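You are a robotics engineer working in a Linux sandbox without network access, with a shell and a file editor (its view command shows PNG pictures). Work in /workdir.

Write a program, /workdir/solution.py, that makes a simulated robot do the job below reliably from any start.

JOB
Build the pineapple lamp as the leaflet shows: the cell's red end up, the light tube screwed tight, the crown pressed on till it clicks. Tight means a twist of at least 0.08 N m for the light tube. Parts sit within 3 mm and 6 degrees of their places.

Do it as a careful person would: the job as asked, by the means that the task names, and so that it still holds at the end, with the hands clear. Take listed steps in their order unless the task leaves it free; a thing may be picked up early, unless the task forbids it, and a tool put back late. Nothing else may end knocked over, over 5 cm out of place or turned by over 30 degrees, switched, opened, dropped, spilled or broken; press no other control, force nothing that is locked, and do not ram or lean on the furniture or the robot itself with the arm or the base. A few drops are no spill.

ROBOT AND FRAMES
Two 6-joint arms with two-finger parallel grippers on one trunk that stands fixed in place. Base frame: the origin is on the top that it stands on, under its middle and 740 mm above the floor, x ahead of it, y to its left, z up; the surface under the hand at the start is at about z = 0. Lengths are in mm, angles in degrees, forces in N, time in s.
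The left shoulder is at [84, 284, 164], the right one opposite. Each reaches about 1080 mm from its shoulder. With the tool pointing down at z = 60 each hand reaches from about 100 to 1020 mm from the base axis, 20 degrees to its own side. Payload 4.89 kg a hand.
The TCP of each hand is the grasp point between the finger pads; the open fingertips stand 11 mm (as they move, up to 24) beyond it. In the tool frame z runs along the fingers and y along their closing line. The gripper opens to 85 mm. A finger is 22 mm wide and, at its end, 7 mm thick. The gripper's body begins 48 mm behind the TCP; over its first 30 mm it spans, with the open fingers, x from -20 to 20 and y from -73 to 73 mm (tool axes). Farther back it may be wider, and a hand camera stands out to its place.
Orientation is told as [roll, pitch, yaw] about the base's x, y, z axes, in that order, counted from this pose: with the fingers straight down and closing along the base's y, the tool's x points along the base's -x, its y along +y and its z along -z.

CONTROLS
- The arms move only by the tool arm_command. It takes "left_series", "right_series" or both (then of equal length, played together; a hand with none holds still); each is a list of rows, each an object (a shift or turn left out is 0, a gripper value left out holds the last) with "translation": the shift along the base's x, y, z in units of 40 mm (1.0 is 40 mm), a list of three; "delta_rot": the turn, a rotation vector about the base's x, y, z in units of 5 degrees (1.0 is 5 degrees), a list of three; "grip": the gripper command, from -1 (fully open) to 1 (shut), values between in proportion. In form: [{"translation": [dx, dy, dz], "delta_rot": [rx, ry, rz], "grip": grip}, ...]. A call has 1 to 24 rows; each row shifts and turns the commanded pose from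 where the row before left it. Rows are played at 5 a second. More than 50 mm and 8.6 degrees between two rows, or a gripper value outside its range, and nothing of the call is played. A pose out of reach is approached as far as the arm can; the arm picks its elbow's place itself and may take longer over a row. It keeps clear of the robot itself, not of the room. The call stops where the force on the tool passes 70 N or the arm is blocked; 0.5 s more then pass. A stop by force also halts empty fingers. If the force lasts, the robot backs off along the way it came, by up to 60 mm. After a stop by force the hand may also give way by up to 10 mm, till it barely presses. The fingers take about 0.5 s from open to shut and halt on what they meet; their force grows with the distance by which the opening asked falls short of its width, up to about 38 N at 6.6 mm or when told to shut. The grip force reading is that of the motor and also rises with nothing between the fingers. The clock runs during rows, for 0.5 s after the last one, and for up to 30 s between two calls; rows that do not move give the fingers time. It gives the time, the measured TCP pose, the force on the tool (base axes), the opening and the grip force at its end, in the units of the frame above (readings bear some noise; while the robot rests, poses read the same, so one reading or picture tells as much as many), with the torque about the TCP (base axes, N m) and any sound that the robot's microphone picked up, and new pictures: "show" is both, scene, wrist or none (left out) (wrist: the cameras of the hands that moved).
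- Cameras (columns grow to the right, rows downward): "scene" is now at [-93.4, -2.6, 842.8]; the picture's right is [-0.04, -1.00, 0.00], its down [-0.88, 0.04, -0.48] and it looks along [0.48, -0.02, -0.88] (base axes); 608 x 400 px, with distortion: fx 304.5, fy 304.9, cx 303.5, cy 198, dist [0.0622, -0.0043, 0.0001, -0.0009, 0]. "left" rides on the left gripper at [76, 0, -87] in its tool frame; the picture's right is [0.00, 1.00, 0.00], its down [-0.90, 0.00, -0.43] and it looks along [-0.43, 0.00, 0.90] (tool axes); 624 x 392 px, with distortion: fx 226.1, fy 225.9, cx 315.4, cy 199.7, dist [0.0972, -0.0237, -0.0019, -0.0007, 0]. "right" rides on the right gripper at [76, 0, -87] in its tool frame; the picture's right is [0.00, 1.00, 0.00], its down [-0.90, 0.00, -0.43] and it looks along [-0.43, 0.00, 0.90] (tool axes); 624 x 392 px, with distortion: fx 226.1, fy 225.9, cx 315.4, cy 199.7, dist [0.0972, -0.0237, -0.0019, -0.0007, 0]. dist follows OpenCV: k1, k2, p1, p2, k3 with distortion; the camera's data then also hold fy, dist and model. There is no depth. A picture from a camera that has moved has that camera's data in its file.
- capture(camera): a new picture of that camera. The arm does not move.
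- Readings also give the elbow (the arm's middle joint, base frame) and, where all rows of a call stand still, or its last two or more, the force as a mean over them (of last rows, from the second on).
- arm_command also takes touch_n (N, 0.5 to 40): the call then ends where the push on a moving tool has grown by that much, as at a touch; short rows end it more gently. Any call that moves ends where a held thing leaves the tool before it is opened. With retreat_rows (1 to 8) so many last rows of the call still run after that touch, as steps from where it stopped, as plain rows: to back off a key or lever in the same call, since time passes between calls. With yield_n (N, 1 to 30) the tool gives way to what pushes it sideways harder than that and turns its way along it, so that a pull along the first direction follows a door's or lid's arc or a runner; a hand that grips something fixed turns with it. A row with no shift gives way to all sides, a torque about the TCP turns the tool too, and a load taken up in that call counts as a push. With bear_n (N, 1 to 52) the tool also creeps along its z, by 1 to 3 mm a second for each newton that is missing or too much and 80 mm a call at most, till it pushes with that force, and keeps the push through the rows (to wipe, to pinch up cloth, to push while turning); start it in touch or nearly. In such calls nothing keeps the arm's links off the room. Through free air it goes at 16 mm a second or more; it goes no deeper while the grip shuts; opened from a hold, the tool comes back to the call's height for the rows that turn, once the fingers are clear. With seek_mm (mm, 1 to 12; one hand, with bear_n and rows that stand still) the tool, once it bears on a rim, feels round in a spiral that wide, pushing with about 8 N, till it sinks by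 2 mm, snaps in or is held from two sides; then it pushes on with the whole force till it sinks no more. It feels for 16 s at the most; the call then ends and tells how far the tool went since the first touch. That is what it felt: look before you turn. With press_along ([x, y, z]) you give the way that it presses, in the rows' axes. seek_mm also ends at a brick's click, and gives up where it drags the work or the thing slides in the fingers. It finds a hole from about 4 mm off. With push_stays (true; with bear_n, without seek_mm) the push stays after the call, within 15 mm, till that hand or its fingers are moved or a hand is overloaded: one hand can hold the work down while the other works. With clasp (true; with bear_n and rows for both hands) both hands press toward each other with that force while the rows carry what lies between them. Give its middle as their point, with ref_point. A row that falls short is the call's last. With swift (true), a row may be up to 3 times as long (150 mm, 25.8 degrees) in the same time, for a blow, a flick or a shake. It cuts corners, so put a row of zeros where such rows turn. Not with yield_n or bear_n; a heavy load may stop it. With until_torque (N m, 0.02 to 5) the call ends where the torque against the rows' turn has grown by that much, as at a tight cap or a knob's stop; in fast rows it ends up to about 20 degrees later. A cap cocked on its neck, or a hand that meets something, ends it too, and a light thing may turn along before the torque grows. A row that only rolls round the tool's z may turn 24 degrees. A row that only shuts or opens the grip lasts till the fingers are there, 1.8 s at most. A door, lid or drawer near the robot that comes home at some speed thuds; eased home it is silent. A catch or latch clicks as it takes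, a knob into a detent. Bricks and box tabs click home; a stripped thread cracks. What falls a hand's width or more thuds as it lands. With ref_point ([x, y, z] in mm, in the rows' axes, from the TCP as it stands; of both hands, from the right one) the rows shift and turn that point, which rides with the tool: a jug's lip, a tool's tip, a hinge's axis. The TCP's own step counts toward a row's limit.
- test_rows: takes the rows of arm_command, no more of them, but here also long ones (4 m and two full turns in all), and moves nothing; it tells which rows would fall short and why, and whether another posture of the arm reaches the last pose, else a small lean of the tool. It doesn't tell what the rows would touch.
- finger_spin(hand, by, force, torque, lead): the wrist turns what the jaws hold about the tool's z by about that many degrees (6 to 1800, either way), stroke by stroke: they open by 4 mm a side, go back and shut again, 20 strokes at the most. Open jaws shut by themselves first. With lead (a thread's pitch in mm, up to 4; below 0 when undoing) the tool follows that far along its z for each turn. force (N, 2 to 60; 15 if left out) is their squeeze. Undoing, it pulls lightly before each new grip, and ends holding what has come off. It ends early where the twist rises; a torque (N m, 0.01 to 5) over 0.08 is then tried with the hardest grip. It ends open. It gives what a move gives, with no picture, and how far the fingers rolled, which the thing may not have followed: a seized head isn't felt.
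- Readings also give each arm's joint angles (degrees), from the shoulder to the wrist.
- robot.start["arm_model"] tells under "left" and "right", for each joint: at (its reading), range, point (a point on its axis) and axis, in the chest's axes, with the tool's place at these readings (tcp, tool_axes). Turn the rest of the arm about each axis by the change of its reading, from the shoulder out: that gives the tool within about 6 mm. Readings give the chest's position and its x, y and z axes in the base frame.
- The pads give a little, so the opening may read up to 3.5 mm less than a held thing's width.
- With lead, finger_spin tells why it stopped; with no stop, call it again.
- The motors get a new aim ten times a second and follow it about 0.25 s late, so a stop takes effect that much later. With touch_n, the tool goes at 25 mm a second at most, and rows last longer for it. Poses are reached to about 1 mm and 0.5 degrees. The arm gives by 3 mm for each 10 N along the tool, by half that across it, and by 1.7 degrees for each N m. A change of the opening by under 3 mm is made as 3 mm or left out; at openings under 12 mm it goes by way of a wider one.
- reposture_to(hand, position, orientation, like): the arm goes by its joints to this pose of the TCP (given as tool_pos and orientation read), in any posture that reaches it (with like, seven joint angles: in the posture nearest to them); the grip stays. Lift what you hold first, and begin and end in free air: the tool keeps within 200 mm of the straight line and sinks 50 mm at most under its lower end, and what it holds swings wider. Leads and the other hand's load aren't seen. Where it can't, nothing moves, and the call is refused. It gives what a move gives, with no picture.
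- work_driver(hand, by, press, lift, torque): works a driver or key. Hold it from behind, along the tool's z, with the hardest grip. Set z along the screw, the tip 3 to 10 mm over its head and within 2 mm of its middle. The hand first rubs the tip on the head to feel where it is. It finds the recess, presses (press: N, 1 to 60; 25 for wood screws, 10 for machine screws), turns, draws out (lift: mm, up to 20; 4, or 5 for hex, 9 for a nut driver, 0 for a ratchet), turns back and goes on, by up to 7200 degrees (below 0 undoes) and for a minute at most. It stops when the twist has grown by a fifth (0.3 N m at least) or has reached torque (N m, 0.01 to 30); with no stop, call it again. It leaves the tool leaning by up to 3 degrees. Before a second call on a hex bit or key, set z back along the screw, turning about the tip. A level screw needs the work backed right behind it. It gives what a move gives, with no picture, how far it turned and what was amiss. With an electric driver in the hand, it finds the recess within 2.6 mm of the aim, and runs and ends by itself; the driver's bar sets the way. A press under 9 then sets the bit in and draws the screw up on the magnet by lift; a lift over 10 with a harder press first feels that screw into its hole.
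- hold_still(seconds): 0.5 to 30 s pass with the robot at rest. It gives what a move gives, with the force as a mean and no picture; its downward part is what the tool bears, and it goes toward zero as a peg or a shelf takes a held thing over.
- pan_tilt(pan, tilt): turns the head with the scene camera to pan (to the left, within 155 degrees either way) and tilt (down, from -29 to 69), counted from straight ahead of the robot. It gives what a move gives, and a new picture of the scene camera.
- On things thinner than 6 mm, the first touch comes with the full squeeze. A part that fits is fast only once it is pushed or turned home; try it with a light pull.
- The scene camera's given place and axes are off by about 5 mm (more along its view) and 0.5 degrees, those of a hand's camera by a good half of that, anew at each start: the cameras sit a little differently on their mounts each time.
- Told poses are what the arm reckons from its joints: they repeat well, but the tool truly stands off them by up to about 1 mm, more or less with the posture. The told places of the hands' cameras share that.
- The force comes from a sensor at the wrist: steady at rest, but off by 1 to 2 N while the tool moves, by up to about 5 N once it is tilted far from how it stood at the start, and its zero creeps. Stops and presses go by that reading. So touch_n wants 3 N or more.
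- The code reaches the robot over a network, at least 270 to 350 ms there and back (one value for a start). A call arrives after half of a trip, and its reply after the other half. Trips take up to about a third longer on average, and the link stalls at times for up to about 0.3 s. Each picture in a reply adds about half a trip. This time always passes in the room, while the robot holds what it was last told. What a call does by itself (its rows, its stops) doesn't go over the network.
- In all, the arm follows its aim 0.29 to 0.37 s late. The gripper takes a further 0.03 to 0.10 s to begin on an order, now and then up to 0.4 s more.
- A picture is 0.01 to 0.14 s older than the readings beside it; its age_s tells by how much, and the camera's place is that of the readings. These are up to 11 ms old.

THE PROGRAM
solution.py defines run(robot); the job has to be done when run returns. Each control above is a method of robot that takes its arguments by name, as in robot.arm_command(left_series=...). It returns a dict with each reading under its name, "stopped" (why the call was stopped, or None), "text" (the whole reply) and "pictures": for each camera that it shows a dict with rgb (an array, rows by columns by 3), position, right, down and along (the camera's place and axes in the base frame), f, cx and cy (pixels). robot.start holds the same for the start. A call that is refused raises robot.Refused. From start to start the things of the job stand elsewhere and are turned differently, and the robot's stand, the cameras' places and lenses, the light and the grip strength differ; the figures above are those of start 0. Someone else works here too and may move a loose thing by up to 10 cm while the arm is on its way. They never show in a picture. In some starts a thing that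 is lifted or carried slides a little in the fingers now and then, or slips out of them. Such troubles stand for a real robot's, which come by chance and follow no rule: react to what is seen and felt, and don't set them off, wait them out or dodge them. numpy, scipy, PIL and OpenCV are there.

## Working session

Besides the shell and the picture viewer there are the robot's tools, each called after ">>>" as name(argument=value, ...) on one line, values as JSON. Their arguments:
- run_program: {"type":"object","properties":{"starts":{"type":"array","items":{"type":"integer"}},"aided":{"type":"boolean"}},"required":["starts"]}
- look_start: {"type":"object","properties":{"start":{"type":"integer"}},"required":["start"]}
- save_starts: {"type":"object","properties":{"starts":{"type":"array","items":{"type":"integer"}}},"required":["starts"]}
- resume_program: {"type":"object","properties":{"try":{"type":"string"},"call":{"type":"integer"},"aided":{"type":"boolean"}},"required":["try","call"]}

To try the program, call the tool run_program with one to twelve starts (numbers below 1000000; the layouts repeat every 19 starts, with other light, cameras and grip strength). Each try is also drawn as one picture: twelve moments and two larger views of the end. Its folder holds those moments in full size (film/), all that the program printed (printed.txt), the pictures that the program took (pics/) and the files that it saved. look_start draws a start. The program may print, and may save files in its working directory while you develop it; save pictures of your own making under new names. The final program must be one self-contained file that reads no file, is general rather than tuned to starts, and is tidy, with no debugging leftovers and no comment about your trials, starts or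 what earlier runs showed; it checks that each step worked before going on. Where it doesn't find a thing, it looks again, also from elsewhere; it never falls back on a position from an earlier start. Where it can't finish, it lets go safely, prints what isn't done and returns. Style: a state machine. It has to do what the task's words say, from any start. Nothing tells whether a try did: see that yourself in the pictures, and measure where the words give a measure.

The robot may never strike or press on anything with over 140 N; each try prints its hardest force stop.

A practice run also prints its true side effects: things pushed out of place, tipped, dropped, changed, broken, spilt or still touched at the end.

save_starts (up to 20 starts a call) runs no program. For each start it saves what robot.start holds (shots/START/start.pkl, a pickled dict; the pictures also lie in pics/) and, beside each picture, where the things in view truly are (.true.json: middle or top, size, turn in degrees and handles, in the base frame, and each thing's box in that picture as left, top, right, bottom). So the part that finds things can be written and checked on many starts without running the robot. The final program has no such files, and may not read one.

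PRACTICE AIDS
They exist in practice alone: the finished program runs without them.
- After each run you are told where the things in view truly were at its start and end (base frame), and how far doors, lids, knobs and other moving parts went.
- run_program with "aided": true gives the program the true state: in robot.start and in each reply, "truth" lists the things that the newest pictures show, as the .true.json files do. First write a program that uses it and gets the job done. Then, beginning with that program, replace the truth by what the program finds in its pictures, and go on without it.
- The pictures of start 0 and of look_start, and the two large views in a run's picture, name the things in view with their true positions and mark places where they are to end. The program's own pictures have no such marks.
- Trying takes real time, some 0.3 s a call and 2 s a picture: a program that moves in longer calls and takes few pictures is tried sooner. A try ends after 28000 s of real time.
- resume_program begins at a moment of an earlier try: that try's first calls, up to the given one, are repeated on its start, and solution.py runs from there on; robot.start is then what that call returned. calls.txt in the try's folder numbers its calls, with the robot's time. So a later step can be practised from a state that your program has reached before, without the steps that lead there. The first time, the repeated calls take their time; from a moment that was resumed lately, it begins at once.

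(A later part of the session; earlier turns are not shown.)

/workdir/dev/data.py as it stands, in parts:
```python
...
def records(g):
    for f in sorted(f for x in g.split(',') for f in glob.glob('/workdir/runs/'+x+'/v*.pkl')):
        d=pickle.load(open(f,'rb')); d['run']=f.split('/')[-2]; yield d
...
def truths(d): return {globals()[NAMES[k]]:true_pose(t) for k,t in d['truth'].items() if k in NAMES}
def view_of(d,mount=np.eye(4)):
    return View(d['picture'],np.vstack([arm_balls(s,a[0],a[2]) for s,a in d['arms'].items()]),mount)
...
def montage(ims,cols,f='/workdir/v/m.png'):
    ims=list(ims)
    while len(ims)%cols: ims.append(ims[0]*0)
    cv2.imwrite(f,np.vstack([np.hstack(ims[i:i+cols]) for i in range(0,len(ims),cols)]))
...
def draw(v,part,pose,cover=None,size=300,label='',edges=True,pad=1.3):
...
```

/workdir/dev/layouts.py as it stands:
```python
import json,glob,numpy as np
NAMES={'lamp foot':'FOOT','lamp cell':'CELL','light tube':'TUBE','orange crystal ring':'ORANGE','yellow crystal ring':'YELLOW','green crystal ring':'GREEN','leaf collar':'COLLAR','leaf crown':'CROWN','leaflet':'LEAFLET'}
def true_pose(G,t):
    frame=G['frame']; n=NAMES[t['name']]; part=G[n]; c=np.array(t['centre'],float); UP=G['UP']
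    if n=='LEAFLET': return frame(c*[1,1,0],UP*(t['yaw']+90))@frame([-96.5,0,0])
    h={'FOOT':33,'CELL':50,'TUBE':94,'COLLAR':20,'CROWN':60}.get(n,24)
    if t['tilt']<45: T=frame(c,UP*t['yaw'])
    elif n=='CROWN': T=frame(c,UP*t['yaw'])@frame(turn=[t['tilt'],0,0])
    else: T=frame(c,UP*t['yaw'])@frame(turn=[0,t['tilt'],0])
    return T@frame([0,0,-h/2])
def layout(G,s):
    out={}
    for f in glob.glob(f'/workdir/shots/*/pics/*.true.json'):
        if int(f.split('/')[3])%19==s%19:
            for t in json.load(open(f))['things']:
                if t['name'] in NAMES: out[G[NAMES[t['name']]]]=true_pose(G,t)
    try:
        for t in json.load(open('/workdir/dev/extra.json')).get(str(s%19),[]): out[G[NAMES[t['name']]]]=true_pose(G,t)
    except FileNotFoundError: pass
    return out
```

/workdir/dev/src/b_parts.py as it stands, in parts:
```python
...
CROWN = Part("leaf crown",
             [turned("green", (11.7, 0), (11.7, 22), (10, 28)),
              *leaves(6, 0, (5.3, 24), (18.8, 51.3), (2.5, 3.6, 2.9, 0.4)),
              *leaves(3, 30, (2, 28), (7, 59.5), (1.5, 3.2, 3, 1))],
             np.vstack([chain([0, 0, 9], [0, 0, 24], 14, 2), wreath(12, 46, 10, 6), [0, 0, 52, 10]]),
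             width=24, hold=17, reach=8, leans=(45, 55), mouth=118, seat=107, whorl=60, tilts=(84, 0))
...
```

```bash
cd /workdir/runs && awk '/FIND leaf crown/{f=1} f' 021_start7/log.txt | cut -c1-230 | head -130
```

```text
== FIND leaf crown cpu 66
   368 t750 r n6 [90.4, 48.4, 114.4] [-0.1, -0.2, 75.0] F [0.2, 0.3, 0.5] T [-0.03, 0.04, -0.03] o 85.2 0.0  
   view 52 right
   update 2 leaflet [466. 229.] []
== PICK leaf crown cpu 66
   grasp right TURN [90. 47. 27. 79. 45.] -39
   370 t753 r n1 [90.7, 48.6, 114.9] [0.1, -0.2, 75.0] F [0.3, 0.1, 0.8] T [-0.01, 0.05, -0.04] o 52.0 0.0  
   372 t756 r n7 [90.4, 47.1, 93.3] [-0.1, 45.1, 79.0] F [-2.9, 4.4, -1.0] T [-0.59, -0.28, 0.35] o 52.0 0.1  
   view 53 right
   update 1 leaflet [466. 229.] []
   374 t758 r n1 [90.5, 46.5, 73.3] [-0.1, 45.1, 79.0] F [-2.8, 4.4, -1.4] T [-0.58, -0.25, 0.35] o 52.0 0.0  
   375 t761 r n11 touch_n=5 [90.0, 47.4, 27.0] [-0.1, 45.1, 79.0] F [-3.4, 4.3, -1.6] T [-0.59, -0.31, 0.4] o 52.0 0.1  
   376 t763 r n1 [90.0, 47.5, 27.5] [-0.1, 45.1, 79.0] F [-3.4, 4.0, -1.0] T [-0.57, -0.29, 0.39] o 24.0 44.2  
      truth leaf crown [90.0, 48.0, 81.0] 169.0 84 [60.0, 102.0]
   377 t765 r n4 [90.0, 47.1, 93.5] [-0.1, 45.1, 79.0] F [-2.9, 4.8, -2.1] T [-0.69, -0.23, 0.35] o 24.0 44.6  
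== SET_DOWN leaf crown cpu 67
      truth leaf crown [311.0, 1.0, 97.0] 121.0 0 [67.0, 127.0]
   379 t769 r n13 [299.6, -6.1, 97.3] [-0.2, -39.0, 30.3] F [2.6, -2.8, -2.2] T [0.37, 0.24, 0.29] o 24.0 44.5  
   view 54 right
   update 1 leaflet [466. 229.] []
   in_hand leaf crown [ 9.02 -0.   31.58] slip [-0.17 -0.   -0.11] 0.0 0.40
      truth leaf crown [311.0, 1.0, 39.0] 121.0 0 [9.0, 69.0]
   381 t775 r n13 touch_n=5 [300.0, -5.8, 39.2] [-0.2, -39.0, 30.4] F [3.4, -2.4, -1.7] T [0.33, 0.38, 0.28] o 24.0 44.4  
      truth leaf crown [311.0, 1.0, 30.0] 121.0 0 [0.0, 60.0]
   382 t777 r n21 touch_n=5 [299.9, -5.8, 30.0] [-0.2, -39.0, 30.4] F [3.4, -2.9, -1.3] T [0.38, 0.35, 0.32] o 24.0 44.0  stopped in row 8 (right hand): the force on the tool changed by as much as was asked; the commanded pose now
   383 t779 r n1 [299.9, -5.8, 30.0] [-0.2, -38.9, 30.4] F [3.6, -3.0, -2.0] T [0.4, 0.36, 0.33] o 52.4 0.0  
   384 t780 r n5 [300.0, -5.5, 95.7] [-0.2, -38.9, 30.4] F [3.1, -2.0, -2.2] T [0.3, 0.29, 0.21] o 52.4 0.1  
== FIND leaf crown cpu 69
   386 t783 r n7 [311.9, 1.3, 114.9] [-0.1, -0.1, 45.1] F [-0.5, 0.3, -0.1] T [-0.06, -0.05, -0.05] o 52.4 0.1  
   387 t785 r n1 [312.0, 1.3, 114.8] [-0.1, -0.1, 45.1] F [-0.1, 0.2, -0.1] T [-0.05, -0.01, -0.05] o 85.2 0.2  
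   view 55 right
   update 2 leaflet [463. 235.] []
== PICK leaf crown cpu 69
   grasp right FIT [321.  -5.  28. -29.  45.] 45
   389 t787 r n1 [312.0, 1.3, 114.7] [-0.1, -0.1, 45.1] F [-0.3, 0.2, -0.2] T [-0.06, -0.02, -0.06] o 52.4 0.1  
   391 t792 r n12 [322.1, -3.8, 94.0] [-0.1, 45.1, -28.5] F [-2.9, 2.3, -0.2] T [-0.16, -0.27, 0.04] o 52.4 0.1  
   view 56 right
   update 2 leaflet [463. 235.] []
   393 t794 r n1 [321.5, -4.8, 74.4] [0.1, 44.8, -29.2] F [-2.0, 2.5, -0.4] T [-0.15, -0.19, 0.09] o 52.4 0.1  
   394 t798 r n11 touch_n=5 [321.1, -4.6, 28.4] [0.1, 44.7, -29.2] F [-1.8, 2.3, 0.1] T [-0.17, -0.19, 0.09] o 52.4 0.0  
   395 t799 r n1 [321.1, -4.6, 28.5] [0.1, 44.7, -29.2] F [-1.7, 2.4, 0.1] T [-0.19, -0.18, 0.1] o 24.0 45.2  
      truth leaf crown [311.0, 1.0, 96.0] 120.0 0 [66.0, 126.0]
   396 t800 r n4 [321.2, -4.5, 94.5] [0.0, 45.0, -29.4] F [-2.3, 2.3, -0.9] T [-0.09, -0.15, 0.05] o 24.0 44.6  
== ALIGN leaf crown cpu 71
#### forced drop leaf crown
      truth leaf crown [340.0, 48.0, 15.0] -41.0 83 [-13.0, 44.0]
   397 t802 r n1 [321.2, -4.5, 94.3] [0.0, 45.0, -29.4] F [-2.5, 2.3, -1.4] T [-0.08, -0.13, 0.04] o 52.9 0.0  
   398 t804 r n1 [321.2, -4.5, 94.3] [0.0, 45.0, -29.4] F [-2.3, 2.4, -0.9] T [-0.11, -0.14, 0.05] o 0.0 35.4  
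   400 t810 r n24 [354.5, 99.0, 182.5] [0.2, 41.4, 12.6] F [-3.9, 3.5, -0.3] T [-0.33, -0.44, 0.37] o 0.0 35.6  
   401 t812 r n7 [342.0, 205.3, 160.7] [-0.2, 44.8, 60.1] F [-4.8, 4.4, -0.8] T [-0.51, -0.46, 0.61] o 0.0 35.9  
!! the leaf crown is not between the pads
== RECOVER leaf crown cpu 71
   402 t814 r n3 [342.2, 205.1, 160.6] [-0.2, 44.8, 60.1] F [-4.3, 4.3, -0.8] T [-0.5, -0.41, 0.58] o 0.0 36.0  
   403 t816 r n1 [342.3, 205.1, 160.6] [-0.2, 44.8, 60.1] F [-4.5, 4.5, -1.0] T [-0.53, -0.43, 0.59] o 52.0 0.0  
   404 t817 r n5 [341.7, 203.8, 189.5] [0.2, 44.3, 60.3] F [-4.1, 4.7, -1.1] T [-0.56, -0.37, 0.55] o 52.0 0.1  
!! the right arm stopped: out of reach
== RECOVER leaf crown cpu 71
   405 t819 r n3 [341.7, 203.8, 189.5] [0.1, 44.3, 60.3] F [-3.9, 4.8, -1.3] T [-0.59, -0.35, 0.54] o 52.0 0.1  
   406 t820 r n4 [341.0, 202.2, 199.3] [0.2, 44.2, 60.3] F [-4.1, 4.4, -1.1] T [-0.52, -0.37, 0.51] o 52.0 0.2  
!! the right arm stopped: out of reach
== RECOVER leaf crown cpu 71
   407 t822 r n3 [340.9, 202.2, 199.3] [0.2, 44.2, 60.3] F [-4.1, 4.4, -1.2] T [-0.52, -0.37, 0.52] o 52.0 0.0  
   408 t823 r n3 [340.6, 201.0, 203.7] [-0.4, 44.0, 59.9] F [-3.9, 4.6, -1.3] T [-0.59, -0.37, 0.51] o 52.0 0.0  
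!! the right arm stopped: out of reach
== RECOVER leaf crown cpu 71
   409 t824 r n3 [340.6, 201.0, 203.7] [-0.4, 43.9, 59.9] F [-3.7, 4.5, -1.3] T [-0.59, -0.35, 0.48] o 52.0 0.1  
   410 t826 r n3 [339.7, 198.8, 211.2] [0.5, 43.8, 60.5] F [-4.1, 4.3, -1.5] T [-0.55, -0.35, 0.5] o 52.0 0.2  
!! the right arm stopped: out of reach
== RECOVER leaf crown cpu 71
   411 t827 r n3 [339.6, 198.9, 211.1] [0.5, 43.8, 60.5] F [-4.0, 4.6, -1.0] T [-0.54, -0.36, 0.5] o 52.0 0.0  
   412 t829 r n2 [338.7, 197.2, 219.5] [-0.1, 43.5, 60.1] F [-4.3, 4.4, -1.7] T [-0.59, -0.35, 0.55] o 52.0 0.1  
== SURVEY leaf crown cpu 71
   test right hand would fall short: row 12, 13, 14, 15, 16, 17, 18, 19, 20, 21, 22, 23 (row 12: the arm can't take that pose from this posture; short by 41.0 mm and 7.0 degrees; another posture of the arm reaches the last pose)
== SURVEY leaf crown cpu 71
   test right hand would fall short: row 12, 13, 14, 15, 16, 17, 18, 19, 20, 21, 22, 23 (row 12: the arm can't take that pose from this posture; short by 41.0 mm and 7.0 degrees; another posture of the arm reaches the last pose)
== SURVEY leaf crown cpu 71
   test right hand would fall short: row 12, 13, 14, 15, 16, 17, 18, 19, 20, 21, 22, 23 (row 12: the arm can't take that pose from this posture; short by 41.0 mm and 7.0 degrees; another posture of the arm reaches the last pose)
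== SURVEY leaf crown cpu 71
   test right hand would fall short: row 12, 13, 14, 15, 16, 17, 18, 19, 20, 21, 22, 23 (row 12: the arm can't take that pose from this posture; short by 41.0 mm and 7.0 degrees; another posture of the arm reaches the last pose)
== SURVEY leaf crown cpu 71
   test right hand would fall short: row 12, 13, 14, 15, 16, 17, 18, 19, 20, 21, 22, 23 (row 12: the arm can't take that pose from this posture; short by 41.0 mm and 7.0 degrees; another posture of the arm reaches the last pose)
== SURVEY leaf crown cpu 71
   test right hand would fall short: row 12, 13, 14, 15, 16, 17, 18, 19, 20, 21, 22, 23 (row 12: the arm can't take that pose from this posture; short by 41.0 mm and 7.0 degrees; another posture of the arm reaches the last pose)
== SURVEY leaf crown cpu 71
   test right hand would fall short: row 12, 13, 14, 15, 16, 17, 18, 19, 20, 21, 22, 23 (row 12: the arm can't take that pose from this posture; short by 41.0 mm and 7.0 degrees; another posture of the arm reaches the last pose)
== SURVEY leaf crown cpu 71
   test right hand would fall short: row 12, 13, 14, 15, 16, 17, 18, 19, 20, 21, 22, 23 (row 12: the arm can't take that pose from this posture; short by 41.0 mm and 7.0 degrees; another posture of the arm reaches the last pose)
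!! the right arm cannot get there
== RECOVER leaf crown cpu 71
   421 t834 r n3 [338.6, 197.2, 219.5] [-0.1, 43.5, 60.1] F [-4.1, 4.4, -1.5] T [-0.57, -0.34, 0.53] o 52.0 0.0  
   422 t835 r n2 [338.6, 197.3, 219.5] [-0.1, 43.5, 60.1] F [-4.2, 4.7, -1.5] T [-0.61, -0.36, 0.56] o 52.0 0.0  
== SURVEY leaf crown cpu 71
   test right hand would fall short: row 12, 13, 14, 15, 16, 17, 18, 19, 20, 21, 22, 23 (row 12: the arm can't take that pose from this posture; short by 41.0 mm and 7.0 degrees; another posture of the arm reaches the last pose)
== SURVEY leaf crown cpu 71
   test right hand would fall short: row 12, 13, 14, 15, 16, 17, 18, 19, 20, 21, 22, 23 (row 12: the arm can't take that pose from this posture; short by 41.0 mm and 7.0 degrees; another posture of the arm reaches the last pose)
== SURVEY leaf crown cpu 71
   test right hand would fall short: row 12, 13, 14, 15, 16, 17, 18, 19, 20, 21, 22, 23 (row 12: the arm can't take that pose from this posture; short by 41.0 mm and 7.0 degrees; another posture of the arm reaches the last pose)
== SURVEY leaf crown cpu 71
   test right hand would fall short: row 12, 13, 14, 15, 16, 17, 18, 19, 20, 21, 22, 23 (row 12: the arm can't take that pose from this posture; short by 41.0 mm and 7.0 degrees; another posture of the arm reaches the last pose)
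== SURVEY leaf crown cpu 71
   test right hand would fall short: row 12, 13, 14, 15, 16, 17, 18, 19, 20, 21, 22, 23 (row 12: the arm can't take that pose from this posture; short by 41.0 mm and 7.0 degrees; another posture of the arm reaches the last pose)
== SURVEY leaf crown cpu 71
   test right hand would fall short: row 12, 13, 14, 15, 16, 17, 18, 19, 20, 21, 22, 23 (row 12: the arm can't take that pose from this posture; short by 41.0 mm and 7.0 degrees; another posture of the arm reaches the last pose)
== SURVEY leaf crown cpu 72
   test right hand would fall short: row 12, 13, 14, 15, 16, 17, 18, 19, 20, 21, 22, 23 (row 12: the arm can't take that pose from this posture; short by 41.0 mm and 7.0 degrees; another posture of the arm reaches the last pose)
== SURVEY leaf crown cpu 72
   test right hand would fall short: row 12, 13, 14, 15, 16, 17, 18, 19, 20, 21, 22, 23 (row 12: the arm can't take that pose from this posture; short by 41.0 mm and 7.0 degrees; another posture of the arm reaches the last pose)
!! the right arm cannot get there
== RECOVER leaf crown cpu 72
   431 t840 r n3 [338.6, 197.3, 219.5] [-0.1, 43.5, 60.1] F [-4.2, 4.5, -1.6] T [-0.58, -0.34, 0.53] o 52.0 0.0  
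   432 t841 r n2 [338.6, 197.2, 219.5] [-0.1, 43.5, 60.1] F [-4.1, 4.9, -1.5] T [-0.61, -0.34, 0.54] o 52.0 0.0  
== SURVEY leaf crown cpu 72
   test right hand would fall short: row 12, 13, 14, 15, 16, 17, 18, 19, 20, 21, 22, 23 (row 12: the arm can't take that pose from this posture; short by 41.0 mm and 7.0 degrees; another posture of the arm reaches the last pose)
== SURVEY leaf crown cpu 72
   test right hand would fall short: row 12, 13, 14, 15, 16, 17, 18, 19, 20, 21, 22, 23 (row 12: the arm can't take that pose from this posture; short by 41.0 mm and 7.0 degrees; another posture of the arm reaches the last pose)
== SURVEY leaf crown cpu 72
   test right hand would fall short: row 12, 13, 14, 15, 16, 17, 18, 19, 20, 21, 22, 23 (row 12: the arm can't take that pose from this posture; short by 41.0 mm and 7.0 degrees; another posture of the arm reaches the last pose)
== SURVEY leaf crown cpu 72
   test right hand would fall short: row 12, 13, 14, 15, 16, 17, 18, 19, 20, 21, 22, 23 (row 12: the arm can't take that pose from this posture; short by 41.0 mm and 7.0 degrees; another posture of the arm reaches the last pose)
== SURVEY leaf crown cpu 72
   test right hand would fall short: row 12, 13, 14, 15, 16, 17, 18, 19, 20, 21, 22, 23 (row 12: the arm can't take that pose from this posture; short by 41.0 mm and 7.0 degrees; another posture of the arm reaches the last pose)
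== SURVEY leaf crown cpu 72
   test right hand would fall short: row 12, 13, 14, 15, 16, 17, 18, 19, 20, 21, 22, 23 (row 12: the arm can't take that pose from this posture; short by 41.0 mm and 7.0 degrees; another posture of the arm reaches the last pose)
== SURVEY leaf crown cpu 72
   test right hand would fall short: row 12, 13, 14, 15, 16, 17, 18, 19, 20, 21, 22, 23 (row 12: the arm can't take that pose from this posture; short by 41.0 mm and 7.0 degrees; another posture of the arm reaches the last pose)
== SURVEY leaf crown cpu 72
   test right hand would fall short: row 12, 13, 14, 15, 16, 17, 18, 19, 20, 21, 22, 23 (row 12: the arm can't take that pose from this posture; short by 41.0 mm and 7.0 degrees; another posture of the arm reaches the last pose)
!! the right arm cannot get there
== RECOVER leaf crown cpu 72
   441 t846 r n3 [338.6, 197.3, 219.5] [-0.1, 43.5, 60.1] F [-3.9, 4.8, -1.6] T [-0.62, -0.32, 0.53] o 52.0 0.0  
```

```bash
cd /workdir/runs && awk '/FIND leaf crown/{f=1} f' 021_start11/log.txt | cut -c1-230 | head -60; tail -25 021_start11/log.txt | cut -c1-230
```

```text
== FIND leaf crown cpu 74
   398 t821 r n7 [16.5, -160.8, 115.3] [-0.2, -0.2, 75.2] F [-0.1, 1.0, 0.2] T [-0.14, -0.03, 0.0] o 85.2 0.1  
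   view 56 right
   update 1 leaflet [367. 157.] ['leaf crown [  26.5 -162.1   14.8] t84 h-43']
== PICK leaf crown cpu 75
   grasp left TURN [  25. -161.   27.  -43.   45.] -39
   401 t829 r n24 [94.9, -782.9, 379.7] [0.3, 0.1, -96.6] F [-0.2, 1.0, 0.7] T [-0.14, -0.05, 0.0] o 85.2 0.1  
   402 t832 r n9 [-190.8, -769.2, 379.7] [0.2, 0.1, -140.1] F [0.2, 0.3, 0.1] T [-0.03, 0.01, 0.0] o 85.2 0.1  
   403 t833 l n1 [-189.8, 769.6, 380.1] [-0.2, 0.0, 140.0] F [0.5, -0.3, 0.6] T [0.03, 0.1, -0.01] o 52.5 0.0  
   405 t840 l n24 [177.6, 112.7, 179.7] [0.0, 24.3, 43.0] F [0.0, -1.0, 1.5] T [0.19, -0.07, -0.01] o 52.5 0.1  
   406 t844 l n17 [27.0, -160.7, 93.8] [-0.2, 45.2, -43.2] F [0.6, -0.3, 0.4] T [0.02, 0.03, 0.04] o 52.5 0.1  
   view 57 left
   update 2 leaflet [367. 157.] []
   408 t847 l n1 [24.0, -165.7, 73.9] [-0.2, 45.2, -42.2] F [0.0, -1.0, 1.2] T [0.02, -0.1, -0.04] o 52.5 0.1  
   409 t850 l n11 touch_n=5 [24.2, -165.7, 28.1] [-0.3, 45.2, -42.2] F [1.0, -0.6, -0.2] T [0.09, 0.11, 0.08] o 52.5 0.1  
      truth leaf crown [25.0, -166.0, 15.0] 48.0 84 [-6.0, 36.0]
   410 t851 l n1 [24.1, -165.9, 29.0] [0.2, 44.9, -41.8] F [1.8, -0.1, 3.7] T [0.07, -0.05, -0.03] o 22.8 47.3  
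      truth leaf crown [25.0, -166.0, 80.0] 48.0 84 [60.0, 101.0]
   411 t853 l n4 [23.9, -165.1, 94.3] [0.2, 45.0, -41.9] F [0.9, -0.2, 0.4] T [-0.01, 0.05, 0.1] o 22.8 47.5  
== SET_DOWN leaf crown cpu 76
      truth leaf crown [271.0, 1.0, 97.0] 30.0 0 [68.0, 127.0]
   413 t857 l n14 [263.9, 13.1, 98.3] [-0.1, -39.4, -60.1] F [0.6, 1.1, 3.3] T [0.11, 0.28, -0.11] o 22.8 48.1  
   view 58 left
   update 0 leaflet [366. 152.] []
   in_hand leaf crown [10.34  0.   27.65] slip [ 1.87  0.   -5.3 ] -8.3 0.30
== SET_DOWN leaf crown cpu 78
!! there is no room to set the leaf crown down
== RECOVER leaf crown cpu 78
   415 t861 l n3 [263.8, 13.1, 98.3] [-0.1, -39.3, -60.1] F [0.7, 0.9, 3.3] T [0.14, 0.28, -0.11] o 22.8 47.4  
      truth leaf crown [271.0, 1.0, 220.0] 30.0 0 [190.0, 250.0]
   416 t864 l n10 [263.4, 12.7, 220.3] [-0.1, -39.3, -60.1] F [1.6, 1.2, 2.2] T [0.03, 0.34, -0.2] o 22.8 47.5  
== SURVEY leaf crown cpu 78
      truth leaf crown [311.0, 380.0, 150.0] 90.0 39 [116.0, 185.0]
   418 t868 l n10 [300.5, 379.9, 159.8] [-0.2, 0.0, 0.0] F [1.0, -0.2, 1.5] T [0.02, 0.16, -0.01] o 22.8 47.8  
   view 59 None
   update 1 leaflet [362. 158.] []
== SET_DOWN leaf crown cpu 79
!! there is no room to set the leaf crown down
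== RECOVER leaf crown cpu 79
   420 t871 l n3 [300.4, 379.9, 159.8] [-0.2, 0.0, 0.0] F [1.0, -0.3, 1.5] T [0.03, 0.17, -0.01] o 22.8 47.7  
      truth leaf crown [311.0, 380.0, 211.0] 90.0 39 [176.0, 245.0]
   421 t873 l n6 [300.3, 379.9, 220.3] [-0.2, 0.0, 0.0] F [1.3, -0.5, 0.6] T [0.08, 0.21, -0.03] o 22.8 48.0  
== SURVEY leaf crown cpu 79
      truth leaf crown [311.0, 380.0, 151.0] 90.0 39 [116.0, 185.0]
   423 t875 l n3 [300.5, 380.2, 160.1] [-0.2, 0.0, 0.0] F [0.9, -0.4, 2.1] T [0.05, 0.14, 0.0] o 22.8 47.7  
   view 60 None
   update 1 leaflet [363. 158.] []
== SET_DOWN leaf crown cpu 79
!! there is no room to set the leaf crown down
== RECOVER leaf crown cpu 79
   425 t878 l n3 [300.5, 380.2, 160.2] [-0.2, 0.0, 0.0] F [1.0, -0.2, 2.3] T [0.02, 0.17, -0.01] o 22.8 48.3  
      truth leaf crown [311.0, 380.0, 210.0] 90.0 39 [176.0, 244.0]
   426 t881 l n6 [300.3, 380.2, 219.6] [-0.2, 0.0, 0.0] F [1.0, 0.4, 0.2] T [-0.06, 0.16, -0.01] o 22.8 48.0  
== SURVEY leaf crown cpu 79
      truth leaf crown [311.0, 380.0, 151.0] 90.0 39 [117.0, 185.0]
   428 t883 l n3 [300.8, 380.2, 160.5] [-0.2, 0.0, 0.0] F [0.3, 0.1, 1.6] T [0.0, 0.06, 0.0] o 22.8 47.8  
   view 61 None
   update 1 leaflet [363. 158.] []
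== SET_DOWN leaf crown cpu 79
!! there is no room to set the leaf crown down
   468 t943 l n3 [300.3, 380.5, 159.9] [0.1, -0.1, 0.0] F [0.9, 0.1, 1.3] T [-0.02, 0.15, 0.0] o 22.8 47.3  
   view 69 None
   update 1 leaflet [363. 159.] []
== SET_DOWN leaf crown cpu 82
!! there is no room to set the leaf crown down
== RECOVER leaf crown cpu 82
   470 t947 l n3 [300.3, 380.4, 160.0] [0.1, -0.1, 0.0] F [1.0, 0.0, 1.4] T [-0.01, 0.15, 0.01] o 22.8 47.3  
      truth leaf crown [311.0, 380.0, 210.0] 90.0 39 [176.0, 245.0]
   471 t949 l n6 [300.1, 380.5, 220.1] [0.1, -0.1, 0.0] F [0.8, 0.3, 0.4] T [-0.03, 0.13, -0.02] o 22.8 47.9  
== SURVEY leaf crown cpu 82
      truth leaf crown [310.0, 380.0, 150.0] 90.0 39 [116.0, 185.0]
   473 t951 l n3 [299.9, 379.8, 159.9] [0.1, -0.1, 0.0] F [0.6, 0.0, 1.5] T [0.0, 0.12, 0.01] o 22.8 47.7  
   view 70 None
   update 1 leaflet [362. 158.] []
== SET_DOWN leaf crown cpu 82
!! there is no room to set the leaf crown down
== GIVE_UP leaf crown cpu 82
      truth leaf crown [311.0, 380.0, 78.0] 90.0 39 [44.0, 113.0]
   475 t958 l n24 touch_n=5 [300.3, 379.9, 87.8] [0.1, -0.1, 0.0] F [0.5, -0.6, 0.9] T [0.08, 0.09, 0.01] o 22.8 47.9  
      truth leaf crown [311.0, 380.0, 30.0] 90.0 39 [-4.0, 64.0]
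   476 t963 l n24 touch_n=5 [300.8, 380.1, 39.7] [0.1, -0.1, 0.0] F [1.1, 0.1, 1.5] T [-0.01, 0.15, 0.01] o 22.8 47.6  stopped in row 19 (left hand): the force on the tool changed by as much as was asked; the commanded pose now l
      truth leaf crown [329.0, 382.0, 15.0] 89.0 84 [-6.0, 36.0]
   477 t964 l n1 [300.8, 380.1, 39.7] [0.1, -0.1, 0.0] F [0.6, 0.0, 1.1] T [0.0, 0.11, 0.01] o 52.5 0.0  
   478 t967 l n8 [300.4, 379.9, 171.8] [0.1, -0.2, 0.0] F [0.6, -0.2, 0.4] T [0.02, 0.12, -0.02] o 52.5 0.0  
   480 t973 l n24 [-190.1, 770.7, 380.9] [0.0, 0.2, 140.0] F [1.6, -0.3, 0.3] T [0.06, 0.23, 0.0] o 52.5 0.1  
```

```bash
cd /workdir/dev && cat data.py && grep -n "mount\|grasp " ../runs/021_start11/log.txt | cut -c1-160; grep -n "joint" ../runs/021_start7/calls.txt | tail -3 | cut -c1-300; sed -n 400,414p ../runs/021_start7/calls.txt | cut -c1-200
```

```text
import sys,glob,pickle,time,json
sys.path.insert(0,'/workdir/dev')
for f in sorted(glob.glob('/workdir/dev/src/*.py'))+['/workdir/dev/harness.py']: exec(compile(open(f).read(),f,'exec'))
import layouts
def records(g):
    for f in sorted(f for x in g.split(',') for f in glob.glob('/workdir/runs/'+x+'/v*.pkl')):
        d=pickle.load(open(f,'rb')); d['run']=f.split('/')[-2]; yield d
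def part_of(n): return next(p for p in PARTS if p.name==n)
def truths(d): return {globals()[NAMES[k]]:true_pose(t) for k,t in d['truth'].items() if k in NAMES}
def view_of(d,mount=np.eye(4)):
    return View(d['picture'],np.vstack([arm_balls(s,a[0],a[2]) for s,a in d['arms'].items()]),mount)
def shot(s):
    class R: start=pickle.load(open(f'/workdir/shots/{s}/start.pkl','rb'))
    arms=[Arm(R,x) for x in('left','right')]
    return R.start,np.vstack([arm_balls(a.side,a.stance,a.opening) for a in arms]),layouts.layout(globals(),s)
SHOTS=sorted(int(f.split('/')[-1]) for f in glob.glob('/workdir/shots/*'))
def montage(ims,cols,f='/workdir/v/m.png'):
    ims=list(ims)
    while len(ims)%cols: ims.append(ims[0]*0)
    cv2.imwrite(f,np.vstack([np.hstack(ims[i:i+cols]) for i in range(0,len(ims),cols)]))
def on_table(pose): return lambda n: frame(pose[:3,3]+[n[0],n[1],0],UP*n[2])@frame(-pose[:3,3])@pose
def draw(v,part,pose,cover=None,size=300,label='',edges=True,pad=1.3):
    px=v.project(apply(pose,part.points)); c=(px.min(0)+px.max(0))/2; h=max(np.ptp(px,axis=0).max()*pad/2,12); k=size/(2*h)
    M=np.array([[-k,0,size/2+k*c[0]],[0,-k,size/2+k*c[1]]])
    im=cv2.warpAffine(v.rgb,M,(size,size),flags=cv2.INTER_CUBIC); im=np.ascontiguousarray((255*np.clip(im/2.6,0,1)**.75).astype(np.uint8)[...,::-1])
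    def pts(p,col):
        for q in p@M[:,:2].T+M[:,2]: cv2.circle(im,tuple(np.round(q*16).astype(int).tolist()),16,col,-1,cv2.LINE_AA,4)
    for col,p,o in v.outline(part,pose):
        if len(p): pts(v.project(apply(pose,p)),(255,0,255))
    if edges: pts(v.edges(part,pose,v.cover({}) if cover is None else cover,3)[:,3:5],(255,255,0))
    cv2.putText(im,label,(2,11),0,.38,(0,255,255),1)
    return im
38:   mount 6 [-0.16  3.71 -0.55] [-0.45 -0.38  0.26] [122.36  83.05]
44:   grasp right FIT [269. 117.  54.  60.   0.] 0
94:   grasp right FIT [269. 117.  54.  60.   0.] 0
137:   grasp right SHIFT [222. 379.  28.  89. -35.] -35
167:   grasp left TURN [ 276.  165.   28. -122.  -35.] 55
201:   grasp right FIT [231. 160.  65.  60.   0.] 0
256:   172 t393 r n24 until_torque=0.08 [122.5, 84.2, 88.2] [0.0, 0.3, 122.7] F [0.2, 0.4, 0.1] T [-0.06, -0.02, -0.08] o 29.5 47.4  stopped in row 21 (right ha
281:   grasp right FIT [ 257. -185.   27.   15.   35.] 35
315:   grasp right FIT [ 265. -182.   27.   15.   35.] 35
376:   grasp right FIT [278.  28.  25.  45.   0.] 0
427:   grasp right FIT [111. -61.  23. 105.   0.] 0
477:   grasp right FIT [111. -62.  23. 105.   0.] 0
520:   grasp right FIT [141. 243.  26.  60.   0.] 0
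527:   grasp right FIT [ 78. 241.  26.  60.   0.] 0
576:   grasp right FIT [ 80. 239.  26.  61.   0.] 0
628:   grasp left TURN [  25. -161.   27.  -43.   45.] -39
400 809.9 s arm_command
401 812.5 s arm_command
402 814.0 s arm_command
403 815.5 s arm_command
404 817.1 s arm_command
405 818.7 s arm_command
406 820.1 s arm_command
407 821.6 s arm_command
408 822.8 s arm_command
409 824.4 s arm_command
410 825.8 s arm_command
411 827.3 s arm_command
412 828.8 s arm_command
413 829.2 s test_rows
414 829.6 s test_rows
```

```bash
cd /workdir/dev && export OMP_NUM_THREADS=1 && python - <<'E'
exec(open('data.py').read())
ims=[]
for d in records('021_start11'):
    if d['id'] in (56,57,58):
        v=view_of(d,d['mount']); T=truths(d)[CROWN]
        ims.append(draw(v,CROWN,T,label=f"{d['id']} truth",size=400))
        ims.append(draw(v,CROWN,d['poses']['leaf crown'],label='believed before',size=400))
        ims.append(cv2.resize(d['picture']['rgb'][...,::-1],(636,400)))
montage(ims,3)
E
```

```text
(no output)
```

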